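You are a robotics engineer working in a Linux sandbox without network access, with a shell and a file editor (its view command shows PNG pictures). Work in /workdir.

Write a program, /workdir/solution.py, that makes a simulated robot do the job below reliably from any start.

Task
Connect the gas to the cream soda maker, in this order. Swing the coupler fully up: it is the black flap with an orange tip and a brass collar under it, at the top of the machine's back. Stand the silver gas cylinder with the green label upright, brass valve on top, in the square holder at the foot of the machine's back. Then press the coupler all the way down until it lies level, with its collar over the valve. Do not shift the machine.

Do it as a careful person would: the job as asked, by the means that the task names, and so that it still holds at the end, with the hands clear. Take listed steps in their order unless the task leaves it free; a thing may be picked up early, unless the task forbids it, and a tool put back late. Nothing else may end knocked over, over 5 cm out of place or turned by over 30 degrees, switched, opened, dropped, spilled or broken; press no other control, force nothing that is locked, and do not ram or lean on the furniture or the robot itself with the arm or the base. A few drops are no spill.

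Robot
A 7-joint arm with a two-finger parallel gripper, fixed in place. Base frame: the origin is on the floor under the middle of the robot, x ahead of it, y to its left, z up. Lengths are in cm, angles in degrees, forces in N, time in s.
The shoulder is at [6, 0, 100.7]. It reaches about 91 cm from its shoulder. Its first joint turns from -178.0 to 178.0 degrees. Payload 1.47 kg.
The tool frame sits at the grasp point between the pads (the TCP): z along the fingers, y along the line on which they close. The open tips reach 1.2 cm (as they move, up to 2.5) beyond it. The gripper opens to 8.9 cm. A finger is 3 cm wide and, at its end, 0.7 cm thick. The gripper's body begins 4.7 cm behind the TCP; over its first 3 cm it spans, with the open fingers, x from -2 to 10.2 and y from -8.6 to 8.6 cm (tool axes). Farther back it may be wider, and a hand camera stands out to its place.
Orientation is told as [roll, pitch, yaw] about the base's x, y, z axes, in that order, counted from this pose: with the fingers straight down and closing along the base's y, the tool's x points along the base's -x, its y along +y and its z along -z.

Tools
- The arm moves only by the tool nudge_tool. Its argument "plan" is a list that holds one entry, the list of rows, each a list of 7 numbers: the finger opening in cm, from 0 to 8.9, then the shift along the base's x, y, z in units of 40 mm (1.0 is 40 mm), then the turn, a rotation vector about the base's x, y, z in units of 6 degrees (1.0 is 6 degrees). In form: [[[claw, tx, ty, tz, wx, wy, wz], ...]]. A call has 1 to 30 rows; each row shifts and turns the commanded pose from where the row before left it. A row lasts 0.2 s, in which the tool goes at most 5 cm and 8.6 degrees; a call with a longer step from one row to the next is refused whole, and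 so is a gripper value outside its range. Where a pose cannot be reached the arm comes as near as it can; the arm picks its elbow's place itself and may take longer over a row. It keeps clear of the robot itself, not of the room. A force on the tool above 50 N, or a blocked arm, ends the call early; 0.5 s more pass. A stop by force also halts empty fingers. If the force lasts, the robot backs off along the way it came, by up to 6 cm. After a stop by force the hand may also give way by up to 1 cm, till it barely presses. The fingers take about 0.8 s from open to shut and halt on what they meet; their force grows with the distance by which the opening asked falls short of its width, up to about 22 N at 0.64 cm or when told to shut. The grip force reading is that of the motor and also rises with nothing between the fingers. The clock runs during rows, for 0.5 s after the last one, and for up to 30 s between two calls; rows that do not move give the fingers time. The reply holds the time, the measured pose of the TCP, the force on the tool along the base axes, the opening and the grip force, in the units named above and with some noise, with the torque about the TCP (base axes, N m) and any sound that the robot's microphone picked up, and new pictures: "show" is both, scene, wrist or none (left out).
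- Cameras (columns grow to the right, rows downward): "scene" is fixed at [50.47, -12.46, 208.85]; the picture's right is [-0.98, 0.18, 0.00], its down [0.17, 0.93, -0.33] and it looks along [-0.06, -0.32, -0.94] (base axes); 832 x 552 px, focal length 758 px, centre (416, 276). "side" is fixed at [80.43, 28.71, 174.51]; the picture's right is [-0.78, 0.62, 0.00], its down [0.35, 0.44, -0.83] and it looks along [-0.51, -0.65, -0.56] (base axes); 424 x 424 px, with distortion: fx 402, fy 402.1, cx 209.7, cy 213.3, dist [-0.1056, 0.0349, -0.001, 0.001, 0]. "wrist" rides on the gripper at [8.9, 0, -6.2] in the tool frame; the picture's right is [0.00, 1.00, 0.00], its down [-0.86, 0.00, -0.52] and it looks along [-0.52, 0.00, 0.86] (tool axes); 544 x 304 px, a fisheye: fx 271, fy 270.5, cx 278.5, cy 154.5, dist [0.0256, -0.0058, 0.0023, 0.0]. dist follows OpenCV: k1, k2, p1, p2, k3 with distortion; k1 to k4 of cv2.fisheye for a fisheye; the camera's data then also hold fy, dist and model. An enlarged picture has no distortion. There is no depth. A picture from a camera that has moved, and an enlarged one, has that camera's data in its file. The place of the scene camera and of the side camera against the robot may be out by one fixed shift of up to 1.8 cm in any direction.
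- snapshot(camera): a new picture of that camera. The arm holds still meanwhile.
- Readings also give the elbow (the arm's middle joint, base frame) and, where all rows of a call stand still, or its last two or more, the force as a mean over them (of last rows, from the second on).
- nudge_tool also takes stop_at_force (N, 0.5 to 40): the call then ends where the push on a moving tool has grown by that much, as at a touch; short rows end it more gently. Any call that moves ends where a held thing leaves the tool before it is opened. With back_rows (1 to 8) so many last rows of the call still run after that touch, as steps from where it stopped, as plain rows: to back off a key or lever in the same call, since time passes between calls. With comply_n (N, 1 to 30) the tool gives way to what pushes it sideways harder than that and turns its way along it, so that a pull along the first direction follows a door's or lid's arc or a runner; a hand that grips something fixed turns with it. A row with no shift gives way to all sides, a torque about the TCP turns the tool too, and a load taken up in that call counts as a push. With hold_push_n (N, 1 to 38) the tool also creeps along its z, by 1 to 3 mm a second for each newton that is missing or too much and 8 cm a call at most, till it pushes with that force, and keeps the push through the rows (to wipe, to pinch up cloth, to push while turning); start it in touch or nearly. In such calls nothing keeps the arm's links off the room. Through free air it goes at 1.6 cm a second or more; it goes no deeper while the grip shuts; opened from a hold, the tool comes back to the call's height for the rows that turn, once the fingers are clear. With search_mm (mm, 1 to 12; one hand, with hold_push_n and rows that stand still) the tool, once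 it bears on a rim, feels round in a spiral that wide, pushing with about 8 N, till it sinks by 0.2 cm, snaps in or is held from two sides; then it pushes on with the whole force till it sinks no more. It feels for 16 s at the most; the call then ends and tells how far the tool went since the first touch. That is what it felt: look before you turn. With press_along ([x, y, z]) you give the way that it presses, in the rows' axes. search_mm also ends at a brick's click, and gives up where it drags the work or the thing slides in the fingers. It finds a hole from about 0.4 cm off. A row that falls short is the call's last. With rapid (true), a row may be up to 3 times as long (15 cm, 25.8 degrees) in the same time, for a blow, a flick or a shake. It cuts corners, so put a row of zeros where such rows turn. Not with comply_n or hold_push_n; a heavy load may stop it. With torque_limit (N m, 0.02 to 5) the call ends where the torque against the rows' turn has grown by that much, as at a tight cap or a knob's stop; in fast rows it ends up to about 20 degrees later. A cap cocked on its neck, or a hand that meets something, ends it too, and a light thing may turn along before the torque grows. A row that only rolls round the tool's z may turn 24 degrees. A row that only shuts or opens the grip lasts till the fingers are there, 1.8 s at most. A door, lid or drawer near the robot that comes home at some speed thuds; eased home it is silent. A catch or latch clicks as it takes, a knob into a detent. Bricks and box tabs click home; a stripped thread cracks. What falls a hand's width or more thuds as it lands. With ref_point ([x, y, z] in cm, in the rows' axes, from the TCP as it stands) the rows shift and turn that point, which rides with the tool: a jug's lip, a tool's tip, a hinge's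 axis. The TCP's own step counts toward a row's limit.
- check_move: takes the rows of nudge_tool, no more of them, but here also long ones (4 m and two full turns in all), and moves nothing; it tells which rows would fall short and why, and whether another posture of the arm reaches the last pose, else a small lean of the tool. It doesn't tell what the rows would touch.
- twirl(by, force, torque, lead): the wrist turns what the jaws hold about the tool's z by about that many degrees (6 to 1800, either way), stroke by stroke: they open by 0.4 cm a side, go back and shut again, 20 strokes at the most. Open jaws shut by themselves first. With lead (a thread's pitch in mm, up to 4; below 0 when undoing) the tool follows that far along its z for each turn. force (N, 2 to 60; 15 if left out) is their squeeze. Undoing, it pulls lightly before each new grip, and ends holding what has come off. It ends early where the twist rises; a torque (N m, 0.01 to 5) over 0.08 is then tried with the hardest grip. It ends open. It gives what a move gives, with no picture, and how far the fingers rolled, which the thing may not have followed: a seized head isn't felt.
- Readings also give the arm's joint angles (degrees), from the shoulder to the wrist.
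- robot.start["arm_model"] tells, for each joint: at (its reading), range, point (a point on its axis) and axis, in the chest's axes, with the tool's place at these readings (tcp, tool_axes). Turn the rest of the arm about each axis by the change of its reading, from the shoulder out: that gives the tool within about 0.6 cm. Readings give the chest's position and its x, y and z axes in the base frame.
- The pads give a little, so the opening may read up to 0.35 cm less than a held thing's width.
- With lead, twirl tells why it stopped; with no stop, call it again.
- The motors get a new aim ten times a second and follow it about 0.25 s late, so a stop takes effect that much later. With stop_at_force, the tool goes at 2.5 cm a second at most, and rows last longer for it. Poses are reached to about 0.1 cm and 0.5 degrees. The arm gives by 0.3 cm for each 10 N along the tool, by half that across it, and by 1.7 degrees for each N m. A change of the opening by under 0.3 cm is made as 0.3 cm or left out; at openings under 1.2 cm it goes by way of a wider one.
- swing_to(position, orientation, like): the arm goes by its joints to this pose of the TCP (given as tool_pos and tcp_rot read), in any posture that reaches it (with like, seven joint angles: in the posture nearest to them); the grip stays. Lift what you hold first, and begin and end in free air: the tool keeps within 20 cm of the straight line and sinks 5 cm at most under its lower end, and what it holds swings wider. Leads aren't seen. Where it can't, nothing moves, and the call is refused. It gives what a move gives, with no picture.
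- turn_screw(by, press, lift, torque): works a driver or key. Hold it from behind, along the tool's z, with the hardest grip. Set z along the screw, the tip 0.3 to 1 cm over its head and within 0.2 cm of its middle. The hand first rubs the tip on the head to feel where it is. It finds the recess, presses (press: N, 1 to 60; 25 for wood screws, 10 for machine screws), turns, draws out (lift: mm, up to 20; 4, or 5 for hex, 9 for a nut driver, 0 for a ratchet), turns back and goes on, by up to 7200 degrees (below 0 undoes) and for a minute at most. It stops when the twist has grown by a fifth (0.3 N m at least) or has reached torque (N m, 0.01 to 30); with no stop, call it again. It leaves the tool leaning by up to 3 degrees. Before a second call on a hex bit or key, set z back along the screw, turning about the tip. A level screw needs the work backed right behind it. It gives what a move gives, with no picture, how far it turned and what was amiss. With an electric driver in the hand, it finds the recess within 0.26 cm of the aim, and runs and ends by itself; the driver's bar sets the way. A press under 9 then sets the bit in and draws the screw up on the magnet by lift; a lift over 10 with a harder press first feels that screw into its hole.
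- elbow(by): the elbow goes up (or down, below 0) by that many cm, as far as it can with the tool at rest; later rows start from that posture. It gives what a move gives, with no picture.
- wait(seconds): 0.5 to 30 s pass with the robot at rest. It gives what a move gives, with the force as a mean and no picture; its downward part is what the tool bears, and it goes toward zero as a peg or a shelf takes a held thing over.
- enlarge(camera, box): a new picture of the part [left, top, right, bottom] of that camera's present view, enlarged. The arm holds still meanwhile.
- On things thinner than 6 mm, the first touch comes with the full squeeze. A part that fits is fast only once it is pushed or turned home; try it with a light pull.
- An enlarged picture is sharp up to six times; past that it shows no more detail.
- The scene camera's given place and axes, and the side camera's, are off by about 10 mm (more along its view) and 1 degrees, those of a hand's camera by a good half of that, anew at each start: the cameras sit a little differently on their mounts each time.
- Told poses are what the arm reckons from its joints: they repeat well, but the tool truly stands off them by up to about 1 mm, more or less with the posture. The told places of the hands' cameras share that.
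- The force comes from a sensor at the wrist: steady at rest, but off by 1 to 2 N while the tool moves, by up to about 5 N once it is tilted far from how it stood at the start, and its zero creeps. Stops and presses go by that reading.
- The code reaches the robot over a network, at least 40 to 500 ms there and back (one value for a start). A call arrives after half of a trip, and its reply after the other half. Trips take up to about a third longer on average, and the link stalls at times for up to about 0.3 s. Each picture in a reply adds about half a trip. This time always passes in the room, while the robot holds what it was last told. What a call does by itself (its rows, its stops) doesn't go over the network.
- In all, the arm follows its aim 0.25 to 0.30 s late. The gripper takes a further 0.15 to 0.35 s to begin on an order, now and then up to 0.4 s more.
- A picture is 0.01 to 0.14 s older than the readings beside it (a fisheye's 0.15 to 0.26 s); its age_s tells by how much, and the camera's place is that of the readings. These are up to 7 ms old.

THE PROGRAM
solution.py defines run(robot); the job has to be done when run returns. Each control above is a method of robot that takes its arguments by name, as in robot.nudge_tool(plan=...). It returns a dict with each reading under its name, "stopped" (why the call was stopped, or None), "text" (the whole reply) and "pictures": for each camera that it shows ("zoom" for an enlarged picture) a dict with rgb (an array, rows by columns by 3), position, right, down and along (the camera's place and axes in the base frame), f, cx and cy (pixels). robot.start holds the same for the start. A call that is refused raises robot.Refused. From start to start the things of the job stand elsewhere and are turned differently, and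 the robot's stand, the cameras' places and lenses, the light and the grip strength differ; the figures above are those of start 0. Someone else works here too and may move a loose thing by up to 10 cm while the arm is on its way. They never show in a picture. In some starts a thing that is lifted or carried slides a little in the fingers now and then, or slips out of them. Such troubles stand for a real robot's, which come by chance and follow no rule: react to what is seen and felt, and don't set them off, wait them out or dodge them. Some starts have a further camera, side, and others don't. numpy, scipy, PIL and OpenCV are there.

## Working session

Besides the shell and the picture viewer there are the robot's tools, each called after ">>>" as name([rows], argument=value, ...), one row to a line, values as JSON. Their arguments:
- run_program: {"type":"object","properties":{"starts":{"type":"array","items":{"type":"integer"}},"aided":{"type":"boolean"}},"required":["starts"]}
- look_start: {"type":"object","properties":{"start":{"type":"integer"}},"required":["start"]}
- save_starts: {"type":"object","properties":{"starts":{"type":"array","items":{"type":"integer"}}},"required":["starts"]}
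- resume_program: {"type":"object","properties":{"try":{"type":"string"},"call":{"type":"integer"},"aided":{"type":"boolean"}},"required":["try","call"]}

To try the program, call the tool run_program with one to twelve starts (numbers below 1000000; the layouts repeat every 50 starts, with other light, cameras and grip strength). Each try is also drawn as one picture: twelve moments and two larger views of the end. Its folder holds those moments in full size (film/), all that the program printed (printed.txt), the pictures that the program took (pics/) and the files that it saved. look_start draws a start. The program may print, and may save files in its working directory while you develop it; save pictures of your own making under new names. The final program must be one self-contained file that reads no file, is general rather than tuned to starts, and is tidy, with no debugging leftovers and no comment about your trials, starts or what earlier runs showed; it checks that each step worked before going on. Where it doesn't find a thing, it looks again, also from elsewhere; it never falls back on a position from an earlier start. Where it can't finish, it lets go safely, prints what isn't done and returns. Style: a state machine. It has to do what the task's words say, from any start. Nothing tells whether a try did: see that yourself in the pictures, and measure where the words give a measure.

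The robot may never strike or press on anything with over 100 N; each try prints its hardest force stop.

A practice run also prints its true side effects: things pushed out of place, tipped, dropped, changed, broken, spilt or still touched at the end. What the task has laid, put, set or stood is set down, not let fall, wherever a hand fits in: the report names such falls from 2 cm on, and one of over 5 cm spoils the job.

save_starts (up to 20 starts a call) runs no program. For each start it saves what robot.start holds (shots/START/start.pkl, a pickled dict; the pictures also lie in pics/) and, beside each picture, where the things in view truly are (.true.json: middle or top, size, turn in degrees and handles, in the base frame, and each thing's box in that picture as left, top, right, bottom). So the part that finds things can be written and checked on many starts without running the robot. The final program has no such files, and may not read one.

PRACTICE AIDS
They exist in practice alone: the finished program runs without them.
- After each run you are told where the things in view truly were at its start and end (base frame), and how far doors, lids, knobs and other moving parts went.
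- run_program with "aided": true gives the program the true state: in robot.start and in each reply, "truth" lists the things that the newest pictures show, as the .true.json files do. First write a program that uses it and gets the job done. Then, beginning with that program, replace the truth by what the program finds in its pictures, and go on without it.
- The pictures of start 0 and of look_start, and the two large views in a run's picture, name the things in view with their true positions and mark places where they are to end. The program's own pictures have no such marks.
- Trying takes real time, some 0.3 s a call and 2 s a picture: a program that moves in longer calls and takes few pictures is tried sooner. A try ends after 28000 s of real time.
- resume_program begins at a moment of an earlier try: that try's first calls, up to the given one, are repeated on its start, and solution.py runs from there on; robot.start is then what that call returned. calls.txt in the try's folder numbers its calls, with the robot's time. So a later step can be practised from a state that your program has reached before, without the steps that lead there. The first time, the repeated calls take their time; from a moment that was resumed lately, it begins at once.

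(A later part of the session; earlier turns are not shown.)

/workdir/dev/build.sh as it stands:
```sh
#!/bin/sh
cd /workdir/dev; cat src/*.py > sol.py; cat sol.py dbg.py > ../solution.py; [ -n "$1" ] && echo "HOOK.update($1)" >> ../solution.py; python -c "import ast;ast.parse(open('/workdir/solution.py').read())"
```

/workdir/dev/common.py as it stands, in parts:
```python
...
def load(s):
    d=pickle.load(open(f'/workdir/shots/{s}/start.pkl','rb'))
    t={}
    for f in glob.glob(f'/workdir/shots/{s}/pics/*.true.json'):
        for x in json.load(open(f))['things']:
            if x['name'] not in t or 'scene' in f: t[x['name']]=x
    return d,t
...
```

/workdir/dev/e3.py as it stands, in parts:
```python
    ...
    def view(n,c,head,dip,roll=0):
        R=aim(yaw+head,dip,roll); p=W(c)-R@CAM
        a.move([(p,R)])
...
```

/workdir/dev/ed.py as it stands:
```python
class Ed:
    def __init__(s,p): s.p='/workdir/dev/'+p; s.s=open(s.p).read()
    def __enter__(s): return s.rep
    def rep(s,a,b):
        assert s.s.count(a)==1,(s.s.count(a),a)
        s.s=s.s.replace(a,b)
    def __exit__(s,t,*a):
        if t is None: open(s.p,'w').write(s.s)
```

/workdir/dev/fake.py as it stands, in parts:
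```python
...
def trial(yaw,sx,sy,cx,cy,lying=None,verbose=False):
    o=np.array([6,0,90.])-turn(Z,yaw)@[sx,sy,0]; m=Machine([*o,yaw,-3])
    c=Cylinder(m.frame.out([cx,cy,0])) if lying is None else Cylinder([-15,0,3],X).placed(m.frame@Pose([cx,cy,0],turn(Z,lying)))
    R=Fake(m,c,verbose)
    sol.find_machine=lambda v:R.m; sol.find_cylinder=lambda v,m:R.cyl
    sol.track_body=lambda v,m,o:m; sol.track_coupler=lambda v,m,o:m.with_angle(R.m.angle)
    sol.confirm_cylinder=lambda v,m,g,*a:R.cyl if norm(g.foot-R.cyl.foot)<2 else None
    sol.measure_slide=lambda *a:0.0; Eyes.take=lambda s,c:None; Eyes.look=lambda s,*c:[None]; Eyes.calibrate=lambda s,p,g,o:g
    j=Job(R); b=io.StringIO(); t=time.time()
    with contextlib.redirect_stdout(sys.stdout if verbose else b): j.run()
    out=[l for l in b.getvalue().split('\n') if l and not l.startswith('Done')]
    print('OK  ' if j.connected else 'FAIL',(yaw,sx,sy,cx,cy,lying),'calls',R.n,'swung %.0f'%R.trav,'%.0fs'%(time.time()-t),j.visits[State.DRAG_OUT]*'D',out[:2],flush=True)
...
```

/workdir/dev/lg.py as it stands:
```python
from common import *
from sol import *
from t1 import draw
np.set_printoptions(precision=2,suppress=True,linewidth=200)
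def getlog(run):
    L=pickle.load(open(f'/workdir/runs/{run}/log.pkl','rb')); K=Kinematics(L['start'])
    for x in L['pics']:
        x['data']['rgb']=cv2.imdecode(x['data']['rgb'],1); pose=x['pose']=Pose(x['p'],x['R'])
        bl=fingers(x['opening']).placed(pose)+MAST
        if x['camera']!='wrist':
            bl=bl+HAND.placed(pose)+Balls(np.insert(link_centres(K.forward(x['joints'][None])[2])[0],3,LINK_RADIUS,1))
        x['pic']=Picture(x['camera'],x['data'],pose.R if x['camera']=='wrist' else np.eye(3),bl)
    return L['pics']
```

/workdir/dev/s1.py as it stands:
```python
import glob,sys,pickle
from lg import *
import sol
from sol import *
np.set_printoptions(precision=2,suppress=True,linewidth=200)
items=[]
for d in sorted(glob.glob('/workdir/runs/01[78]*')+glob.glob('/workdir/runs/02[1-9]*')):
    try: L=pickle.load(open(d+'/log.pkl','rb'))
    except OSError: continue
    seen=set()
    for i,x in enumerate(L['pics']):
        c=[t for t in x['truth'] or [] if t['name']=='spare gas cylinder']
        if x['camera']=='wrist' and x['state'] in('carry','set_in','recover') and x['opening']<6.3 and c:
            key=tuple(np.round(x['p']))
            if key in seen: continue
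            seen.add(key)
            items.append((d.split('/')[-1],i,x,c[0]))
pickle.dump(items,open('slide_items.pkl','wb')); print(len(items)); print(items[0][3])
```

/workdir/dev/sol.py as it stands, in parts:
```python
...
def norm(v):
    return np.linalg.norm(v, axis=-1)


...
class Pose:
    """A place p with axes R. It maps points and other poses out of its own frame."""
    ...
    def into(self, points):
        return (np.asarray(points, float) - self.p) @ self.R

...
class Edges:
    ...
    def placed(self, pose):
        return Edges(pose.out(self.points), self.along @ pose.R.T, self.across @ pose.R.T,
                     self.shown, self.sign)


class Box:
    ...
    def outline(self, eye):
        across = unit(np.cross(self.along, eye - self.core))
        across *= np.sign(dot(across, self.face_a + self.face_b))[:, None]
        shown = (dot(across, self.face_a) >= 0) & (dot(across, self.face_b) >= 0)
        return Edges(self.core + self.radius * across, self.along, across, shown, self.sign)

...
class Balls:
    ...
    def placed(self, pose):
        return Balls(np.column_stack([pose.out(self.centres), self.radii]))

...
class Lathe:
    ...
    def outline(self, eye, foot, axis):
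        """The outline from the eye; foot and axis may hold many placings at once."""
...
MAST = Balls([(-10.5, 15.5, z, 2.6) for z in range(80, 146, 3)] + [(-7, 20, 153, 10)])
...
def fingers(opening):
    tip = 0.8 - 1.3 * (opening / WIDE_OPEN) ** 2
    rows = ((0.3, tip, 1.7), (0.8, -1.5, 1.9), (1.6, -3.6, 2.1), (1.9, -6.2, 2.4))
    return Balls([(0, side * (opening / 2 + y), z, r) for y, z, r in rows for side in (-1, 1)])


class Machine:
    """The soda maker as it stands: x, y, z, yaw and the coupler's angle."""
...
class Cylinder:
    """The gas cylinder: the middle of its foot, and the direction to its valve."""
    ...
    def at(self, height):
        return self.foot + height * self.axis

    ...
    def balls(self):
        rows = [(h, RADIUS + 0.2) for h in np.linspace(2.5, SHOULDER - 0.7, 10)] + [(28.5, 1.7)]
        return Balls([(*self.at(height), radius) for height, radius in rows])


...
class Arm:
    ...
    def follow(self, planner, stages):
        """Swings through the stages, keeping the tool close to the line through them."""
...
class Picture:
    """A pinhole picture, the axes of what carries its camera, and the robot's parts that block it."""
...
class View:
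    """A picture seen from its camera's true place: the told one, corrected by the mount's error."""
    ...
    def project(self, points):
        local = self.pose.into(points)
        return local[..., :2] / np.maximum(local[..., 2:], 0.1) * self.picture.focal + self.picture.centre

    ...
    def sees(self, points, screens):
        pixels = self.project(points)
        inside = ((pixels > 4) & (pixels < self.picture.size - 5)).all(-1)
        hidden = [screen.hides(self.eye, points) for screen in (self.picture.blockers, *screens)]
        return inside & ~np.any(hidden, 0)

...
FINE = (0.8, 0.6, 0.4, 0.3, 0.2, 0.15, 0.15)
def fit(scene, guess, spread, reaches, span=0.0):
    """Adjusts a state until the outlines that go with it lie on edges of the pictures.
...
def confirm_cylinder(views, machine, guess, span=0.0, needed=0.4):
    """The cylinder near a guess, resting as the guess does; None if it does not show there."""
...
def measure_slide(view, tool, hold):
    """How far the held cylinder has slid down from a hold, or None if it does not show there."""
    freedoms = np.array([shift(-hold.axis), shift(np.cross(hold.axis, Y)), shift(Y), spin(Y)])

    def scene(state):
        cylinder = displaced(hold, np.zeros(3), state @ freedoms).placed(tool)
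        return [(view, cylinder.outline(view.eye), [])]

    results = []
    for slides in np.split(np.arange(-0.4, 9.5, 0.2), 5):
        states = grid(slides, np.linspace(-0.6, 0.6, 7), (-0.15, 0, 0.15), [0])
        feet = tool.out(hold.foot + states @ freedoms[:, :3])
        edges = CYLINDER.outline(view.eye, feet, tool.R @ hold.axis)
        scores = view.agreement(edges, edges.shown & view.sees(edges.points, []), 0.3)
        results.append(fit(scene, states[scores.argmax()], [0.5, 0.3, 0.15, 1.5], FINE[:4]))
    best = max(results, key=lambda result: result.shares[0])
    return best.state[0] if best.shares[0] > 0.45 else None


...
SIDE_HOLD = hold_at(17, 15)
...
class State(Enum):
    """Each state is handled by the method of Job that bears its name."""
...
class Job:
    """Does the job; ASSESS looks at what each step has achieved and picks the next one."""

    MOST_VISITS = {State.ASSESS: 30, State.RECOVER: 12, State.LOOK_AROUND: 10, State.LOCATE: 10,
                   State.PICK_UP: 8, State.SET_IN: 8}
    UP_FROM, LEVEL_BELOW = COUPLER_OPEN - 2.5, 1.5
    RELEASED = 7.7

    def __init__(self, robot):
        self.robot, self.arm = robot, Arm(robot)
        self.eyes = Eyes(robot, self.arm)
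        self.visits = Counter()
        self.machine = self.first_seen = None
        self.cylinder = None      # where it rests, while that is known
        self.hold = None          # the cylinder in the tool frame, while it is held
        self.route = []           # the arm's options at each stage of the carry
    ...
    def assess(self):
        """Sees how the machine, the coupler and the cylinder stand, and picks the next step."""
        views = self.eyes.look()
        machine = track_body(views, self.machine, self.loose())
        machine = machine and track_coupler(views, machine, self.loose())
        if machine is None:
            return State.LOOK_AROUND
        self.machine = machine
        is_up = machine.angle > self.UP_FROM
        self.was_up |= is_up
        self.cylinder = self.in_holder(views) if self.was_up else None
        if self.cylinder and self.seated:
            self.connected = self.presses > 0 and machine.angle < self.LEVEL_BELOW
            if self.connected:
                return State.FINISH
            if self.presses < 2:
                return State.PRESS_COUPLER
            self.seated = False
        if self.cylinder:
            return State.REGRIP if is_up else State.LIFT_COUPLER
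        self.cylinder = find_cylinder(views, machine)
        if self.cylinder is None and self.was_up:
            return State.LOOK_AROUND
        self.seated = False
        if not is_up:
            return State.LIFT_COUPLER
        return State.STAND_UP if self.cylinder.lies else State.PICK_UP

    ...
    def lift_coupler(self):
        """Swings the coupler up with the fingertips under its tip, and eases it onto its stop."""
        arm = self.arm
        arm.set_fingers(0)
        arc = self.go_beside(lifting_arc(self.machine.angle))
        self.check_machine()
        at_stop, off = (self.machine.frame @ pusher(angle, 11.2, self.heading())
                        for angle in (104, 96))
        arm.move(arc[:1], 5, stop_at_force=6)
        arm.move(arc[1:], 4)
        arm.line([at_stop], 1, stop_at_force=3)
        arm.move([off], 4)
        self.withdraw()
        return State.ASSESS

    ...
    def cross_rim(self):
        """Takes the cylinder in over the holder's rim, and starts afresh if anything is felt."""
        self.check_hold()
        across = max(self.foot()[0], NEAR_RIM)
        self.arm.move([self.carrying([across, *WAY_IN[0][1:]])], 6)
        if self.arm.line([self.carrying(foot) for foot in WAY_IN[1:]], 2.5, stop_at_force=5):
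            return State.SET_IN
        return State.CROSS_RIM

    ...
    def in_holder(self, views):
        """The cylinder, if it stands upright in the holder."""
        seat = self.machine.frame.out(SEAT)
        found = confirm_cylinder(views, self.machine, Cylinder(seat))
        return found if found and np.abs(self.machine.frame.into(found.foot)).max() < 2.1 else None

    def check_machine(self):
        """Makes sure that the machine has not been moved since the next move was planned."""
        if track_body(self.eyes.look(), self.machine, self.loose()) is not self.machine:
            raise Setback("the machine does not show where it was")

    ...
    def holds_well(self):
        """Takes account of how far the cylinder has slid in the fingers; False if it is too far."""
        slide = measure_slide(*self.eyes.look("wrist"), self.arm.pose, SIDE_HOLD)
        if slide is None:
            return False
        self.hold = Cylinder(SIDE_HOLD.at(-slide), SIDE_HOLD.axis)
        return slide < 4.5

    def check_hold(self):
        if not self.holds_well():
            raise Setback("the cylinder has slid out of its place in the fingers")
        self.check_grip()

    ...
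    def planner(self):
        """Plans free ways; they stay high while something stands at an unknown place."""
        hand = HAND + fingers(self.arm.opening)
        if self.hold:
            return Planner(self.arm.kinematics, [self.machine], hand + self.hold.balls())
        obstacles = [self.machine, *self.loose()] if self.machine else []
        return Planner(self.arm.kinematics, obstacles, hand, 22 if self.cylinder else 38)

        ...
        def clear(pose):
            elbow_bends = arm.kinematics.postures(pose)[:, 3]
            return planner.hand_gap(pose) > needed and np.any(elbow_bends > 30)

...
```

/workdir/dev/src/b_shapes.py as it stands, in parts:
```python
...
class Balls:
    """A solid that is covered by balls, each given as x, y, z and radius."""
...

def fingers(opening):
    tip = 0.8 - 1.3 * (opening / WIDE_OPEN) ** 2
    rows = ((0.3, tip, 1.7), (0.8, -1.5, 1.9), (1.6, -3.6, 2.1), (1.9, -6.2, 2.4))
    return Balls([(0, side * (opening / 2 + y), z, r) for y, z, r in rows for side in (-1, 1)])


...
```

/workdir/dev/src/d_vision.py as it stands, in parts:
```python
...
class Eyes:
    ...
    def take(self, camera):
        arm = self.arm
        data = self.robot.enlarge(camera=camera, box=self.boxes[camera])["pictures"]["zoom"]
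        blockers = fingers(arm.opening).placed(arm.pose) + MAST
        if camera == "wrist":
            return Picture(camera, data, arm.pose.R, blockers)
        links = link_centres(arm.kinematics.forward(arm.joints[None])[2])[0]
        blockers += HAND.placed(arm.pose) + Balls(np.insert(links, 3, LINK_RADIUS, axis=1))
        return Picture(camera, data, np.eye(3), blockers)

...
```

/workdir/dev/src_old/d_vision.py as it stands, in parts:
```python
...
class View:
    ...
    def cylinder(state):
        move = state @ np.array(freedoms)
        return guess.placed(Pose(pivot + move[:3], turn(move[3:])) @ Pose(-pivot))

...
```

```bash
cd /workdir/dev; python - <<'E'
from ed import Ed
with Ed('src/d_vision.py') as rep:
    rep('''    """How far the held cylinder has slid down from a hold, or None if it does not show there."""''',
        '''    """How far the held cylinder has slid down and outward from a hold; None if it does not show."""''')
    rep('np.linspace(-0.6, 0.6, 7), (-0.15, 0, 0.15), [0])','np.arange(-0.8, 1.7, 0.2), (-0.15, 0, 0.15), [0])')
    rep('return best.state[0] if best.shares[0] > 0.45 else None','return best.state[:2] if best.shares[0] > 0.45 else None')
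with Ed('src/e_job.py') as rep:
    rep('''        self.hold = Cylinder(SIDE_HOLD.at(-slide), SIDE_HOLD.axis)
        return slide < 4.5
''','''        down, outward = slide
        foot = SIDE_HOLD.at(-down) + outward * np.cross(SIDE_HOLD.axis, Y)
        self.hold = Cylinder(foot, SIDE_HOLD.axis)
        return down < 4.5 and abs(outward) < 0.8
''')
    rep('''        self.check_machine()
        self.arm.follow(self.planner(), rising[1:])''','''        self.check_hold()
        self.check_machine()
        self.arm.follow(self.planner(), rising[1:])''')
    rep('found = confirm_cylinder(views, self.machine, Cylinder(seat))','found = confirm_cylinder(views, self.machine, Cylinder(seat), 1.0)')
    rep('''        if self.cylinder and self.seated:
            self.connected''','''        if self.cylinder and is_up and self.visits[State.REGRIP] < 2:
            self.seated &= norm(machine.frame.into(self.cylinder.foot)[:2]) < self.CENTRED_WITHIN
        if self.cylinder and self.seated:
            self.connected''')
    rep('''    RELEASED = 7.7
''','''    CENTRED_WITHIN, RELEASED = 0.7, 7.7
''')
E
sed -i 's/measure_slide=lambda \*a:0.0/measure_slide=lambda *a:(0,0)/' fake.py; sh build.sh; python s1.py >/dev/null; cat > s2.py <<'E'
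import pickle,sys,time
from lg import *
import sol
items=pickle.load(open('slide_items.pkl','rb'))+[]
_f=sol.fit; last=[]
def f(*a,**k): r=_f(*a,**k); last.append(r); return r
sol.fit=f; err=[]
for name,i,x,c in items:
    x['data']['rgb']=cv2.imdecode(x['data']['rgb'],1); pose=Pose(x['p'],x['R'])
    v=View(Picture('wrist',x['data'],pose.R,fingers(x['opening']).placed(pose)+MAST),x['mounts']['wrist'])
    ctr=pose.into(c['centre']); true=np.array([-(ctr-SIDE_HOLD.at(15))@SIDE_HOLD.axis,(ctr-SIDE_HOLD.at(15))@np.cross(SIDE_HOLD.axis,Y)])
    if true[0]>14: continue
    last.clear(); r=measure_slide(v,pose,SIDE_HOLD)
    sh=sorted([(round(float(a.shares[0]),2),*np.round(a.state[:2],1).tolist()) for a in last])[::-1]
    if r is None or (abs(r-true)>(0.6,.35)).any() or sh[0][0]<.6 or any(sh[0][0]-a<.07 and abs(b-r[0])>1 for a,b,_ in sh): print(name,i,'true',true,sh[:3])
    else: err.append(r-true)
print(len(err),np.mean(err,0),np.std(err,0))
E
sed -i "s/('carry','set_in','recover')/('carry','cross_rim','set_in','recover')/" s1.py; python s1.py | head -1; OMP_NUM_THREADS=1 python s2.py
```

```text
124
022_start21 23 true [12.75  0.33] [(0.4, 0.9, 1.2), (0.39, 3.6, 1.8), (0.37, 7.4, -0.8)]
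022_start21 24 true [12.65  0.72] [(0.37, 9.3, -0.9), (0.36, 1.5, 1.8), (0.33, 4.0, 0.9)]
022_start22 26 true [2.98 0.09] [(0.72, 2.9, 0.6), (0.52, 3.4, 0.9), (0.43, 0.0, 0.3)]
023_start62 23 true [ 0.11 -0.18] [(0.49, 0.2, 0.8), (0.37, 2.5, 1.2), (0.35, 3.7, 1.3)]
023_start62 25 true [ 0.13 -0.15] [(0.51, 0.2, 0.7), (0.33, 1.9, 1.2), (0.31, 3.7, 1.4)]
023_start62 26 true [ 0.62 -0.12] [(0.48, 1.1, 0.7), (0.39, 9.4, 0.2), (0.38, 1.2, 1.1)]
023_start64 25 true [ 0.04 -0.09] [(0.74, -0.2, 0.3), (0.48, 1.3, 0.7), (0.42, 3.6, 1.1)]
023_start65 25 true [-0.1  -0.22] [(0.43, 1.2, 0.0), (0.31, 1.6, 0.0), (0.26, 3.5, 0.1)]
024_start19 23 true [ 0.05 -0.26] [(0.68, 0.2, 0.2), (0.4, 3.0, 0.2), (0.39, 3.6, 0.2)]
115 [-0.17  0.01] [0.14 0.13]
```

```bash
cd /workdir/dev; cat > s3.py <<'E'
import pickle
from lg import *
items=pickle.load(open('slide_items.pkl','rb'))
ims=[]
for name,i,x,c in items:
    if (name,i) in (('023_start62',23),('023_start62',26),('023_start65',25),('024_start19',23),('023_start64',25),('022_start22',26)):
        im=cv2.imdecode(x['data']['rgb'],1); x['data']['rgb']=im; pose=Pose(x['p'],x['R'])
        v=View(Picture('wrist',x['data'],pose.R,fingers(x['opening']).placed(pose)+MAST),x['mounts']['wrist'])
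        e=Cylinder(np.array(c['centre'])-15*Z).outline(v.eye); im=im[...,::-1].copy()
        for p in v.project(e.points[e.shown&v.sees(e.points,[])]): cv2.circle(im,tuple(p.astype(int).tolist()),3,(0,0,255),-1)
        ims.append(cv2.resize(im,None,fx=.7,fy=.7)); print(name,i)
cv2.imwrite('a.png',np.vstack([np.hstack(ims[:3]),np.hstack(ims[3:])]))
E
python s3.py
```

```text
022_start22 26
023_start62 23
023_start62 26
023_start64 25
023_start65 25
024_start19 23
```

View /workdir/dev/a.png

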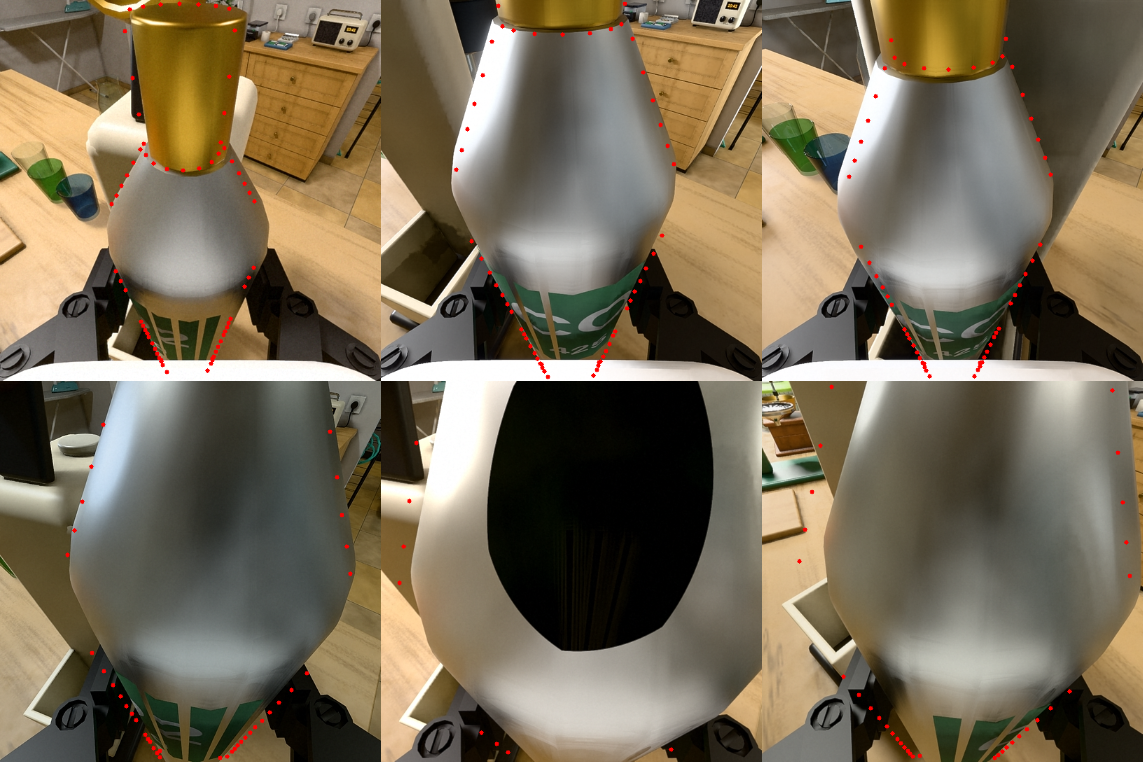

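```bash
cd /workdir/dev; python - <<'E'
from ed import Ed
with Ed('src/d_vision.py') as rep:
    rep('''        if camera == "wrist":
            return Picture(camera, data, arm.pose.R, blockers)''','''        if camera == "wrist":
            return Picture(camera, data, arm.pose.R, blockers + PALM.placed(arm.pose))''')
with Ed('src/b_shapes.py') as rep:
    rep('''

def fingers(''','''PALM = Balls([(2, y, -5.2, 2.3) for y in (-3, -1, 1, 3)])


def fingers(''')
E
sed -i "s/fingers(x\['opening'\]).placed(pose)+MAST),x\['mounts/(fingers(x['opening'])+PALM).placed(pose)+MAST),x['mounts/" s2.py s3.py; sed -i "s/^        x\['pic'\]=/        else: bl=bl+PALM.placed(pose)\n&/" lg.py; sh build.sh;  OMP_NUM_THREADS=1 python s2.py; python s3.py >/dev/null; grep -n 'calibrate' ../runs/024_start19/full.txt ../runs/018_start19/full.txt ../runs/023_start73/full.txt| cut -c1-330
```

```text
022_start21 23 true [12.75  0.33] [(0.5, 0.6, 1.5), (0.43, 3.6, 1.8), (0.37, 7.4, -0.8)]
022_start21 24 true [12.65  0.72] [(0.41, 1.5, 1.8), (0.37, 9.3, -0.9), (0.33, 4.0, 0.9)]
023_start65 25 true [-0.1  -0.22] [(0.38, 1.2, 0.0), (0.21, 7.3, 0.9), (0.2, 1.5, 0.0)]
121 [-0.16  0.05] [0.13 0.14]
../runs/024_start19/full.txt:30:      fit Eyes.calibrate [ 32.22 -58.43  89.96 -24.88  -2.99   2.13  -1.8   -1.24   1.    -0.2    0.54  -0.36  -0.18   0.3   -0.1    0.01  -0.1    0.96  -1.67   0.39  -0.08   0.19   0.41] shares [0.86 0.9  0.89 0.51 0.92 0.86 0.87 0.89]
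../runs/018_start19/full.txt:25:      fit Eyes.calibrate [ 32.01 -58.07  90.15 -24.87  -2.74   1.91  -1.44  -1.05   1.    -0.2    0.55  -0.25  -0.32  -0.08   0.14   0.07  -0.09   0.74  -1.32   0.56  -0.08   0.19   0.41] shares [0.86 0.91 0.89 0.84 0.92 0.86 0.82 0.89]
../runs/023_start73/full.txt:25:      fit Eyes.calibrate [63.85  1.67 89.99 20.16 -2.79 -0.58 -1.06  0.69  0.41  0.17  0.47  0.    0.19  0.5   1.01 -0.33  0.17 -0.56 -0.34  0.61  0.11  0.28  0.1 ] shares [0.87 0.85 0.92 0.69 0.77 0.9  0.83 0.91]
```

```bash
cd /workdir/dev; cat > c1.py <<'E'
import glob,sys,time
from lg import *
import sol
runs=sorted(d.split('/')[-1] for a in sys.argv[1:] for d in glob.glob(f'/workdir/runs/{a}*'))
for run in runs:
    P=getlog(run); S=[x for x in P if x['state']=='survey']
    T={t['name']:t for x in P[:12] for t in x['truth'] or []}
    bay=T.get('gas cylinder bay'); 
    if not bay: continue
    true=np.r_[bay.get('top',bay.get('centre'))[:2],90,bay['yaw']]
    guess=Machine(S[0]['machine']); others=[Cylinder(*S[0]['cyl']).balls()] if S[0]['cyl'] else []
    pictures=[x['pic'] for x in S]; cameras=list(S[0]['mounts'])
    def mounts(state): return dict(zip(cameras, state[5:].reshape(-1, 6)))
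    def scene(state):
        machine = Machine(state[:5]); views = [View(p, mounts(state)[p.camera]) for p in pictures]
        return [(view, machine.outline(view.eye), [machine, *others]) for view in views]
    spread = [3, 3, 0.5, 2, 1]
    for camera in cameras: spread += [0.7] * 6 if camera == "wrist" else [1.5] * 3 + [1.0] * 3
    r=fit(scene, np.r_[guess.state, np.zeros(6 * len(cameras))], spread, FINE, span=4.0)
    r2=fit(scene, r.state, spread, FINE[1:], span=1.0)
    print(run,r.state[:4]-true,'%.2f'%r.shares.min(),'|',r2.state[:4]-true,'%.2f'%r2.shares.min(),flush=True)
E
(OMP_NUM_THREADS=1 python c1.py 024 018_start[0245] > c1a.txt &  OMP_NUM_THREADS=1 python c1.py 023 > c1b.txt; wait); cat c1a.txt c1b.txt
```

```text
018_start0 [-0.07 -0.    0.05  0.16] 0.85 | [-0.06 -0.01  0.04  0.16] 0.85
018_start2 [ 0.15 -0.15 -0.2   0.03] 0.86 | [ 0.16 -0.15 -0.2   0.01] 0.84
018_start20 [-0.17  0.01 -0.13  0.29] 0.86 | [-0.17  0.02 -0.14  0.27] 0.87
018_start4 [-0.04  0.13 -0.06  0.29] 0.88 | [-0.03  0.14 -0.06  0.27] 0.88
018_start5 [-0.13 -0.14 -0.13  0.2 ] 0.83 | [-0.15 -0.16 -0.12  0.21] 0.83
024_start1 [ 0.21 -0.03 -0.   -0.02] 0.89 | [ 0.2  -0.03 -0.   -0.02] 0.89
024_start13 [ 0.05 -0.12  0.01  0.16] 0.85 | [ 0.04 -0.12  0.01  0.17] 0.84
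024_start19 [ 0.12 -0.33 -0.04  0.12] 0.48 | [ 0.13 -0.34 -0.04  0.11] 0.49
024_start20 [-0.17 -0.22  0.04  0.31] 0.87 | [-0.17 -0.22  0.04  0.29] 0.87
024_start21 [-0.    0.23 -0.19  0.27] 0.86 | [ 0.    0.24 -0.2   0.26] 0.87
024_start3 [-0.19 -0.    0.09 -0.01] 0.77 | [-0.2  -0.    0.09 -0.02] 0.79
024_start59 [0.03 0.14 0.01 0.11] 0.85 | [-0.    0.16  0.03  0.14] 0.86
024_start6 [ 0.03 -0.   -0.09  0.14] 0.90 | [ 0.03 -0.   -0.08  0.16] 0.89
023_start59 [0.03 0.12 0.01 0.11] 0.85 | [0.01 0.13 0.03 0.13] 0.85
023_start60 [-0.04  0.1   0.04  0.02] 0.75 | [-0.06  0.11  0.06 -0.  ] 0.78
023_start61 [-0.09  0.09 -0.    0.16] 0.88 | [-0.1   0.08  0.01  0.19] 0.86
023_start62 [ 0.06 -0.07  0.1   0.08] 0.85 | [ 0.06 -0.07  0.11  0.05] 0.86
023_start64 [ 0.2  -0.07 -0.07 -0.07] 0.84 | [ 0.22 -0.07 -0.08 -0.08] 0.84
023_start67 [-0.03 -0.21  0.01  0.18] 0.89 | [-0.03 -0.21  0.01  0.18] 0.89
023_start68 [-0.06  0.04  0.25 -0.  ] 0.85 | [-0.09  0.06  0.27  0.  ] 0.86
023_start71 [-0.2   0.1  -0.01  0.1 ] 0.83 | [-0.21  0.09  0.    0.11] 0.83
023_start72 [-0.14  0.08  0.05  0.29] 0.88 | [-0.14  0.09  0.04  0.27] 0.88
023_start73 [ 0.05 -0.03 -0.02  0.16] 0.59 | [ 0.05 -0.03 -0.02  0.19] 0.67
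023_start75 [-0.04  0.03 -0.16  0.25] 0.79 | [-0.05  0.01 -0.15  0.3 ] 0.79
```

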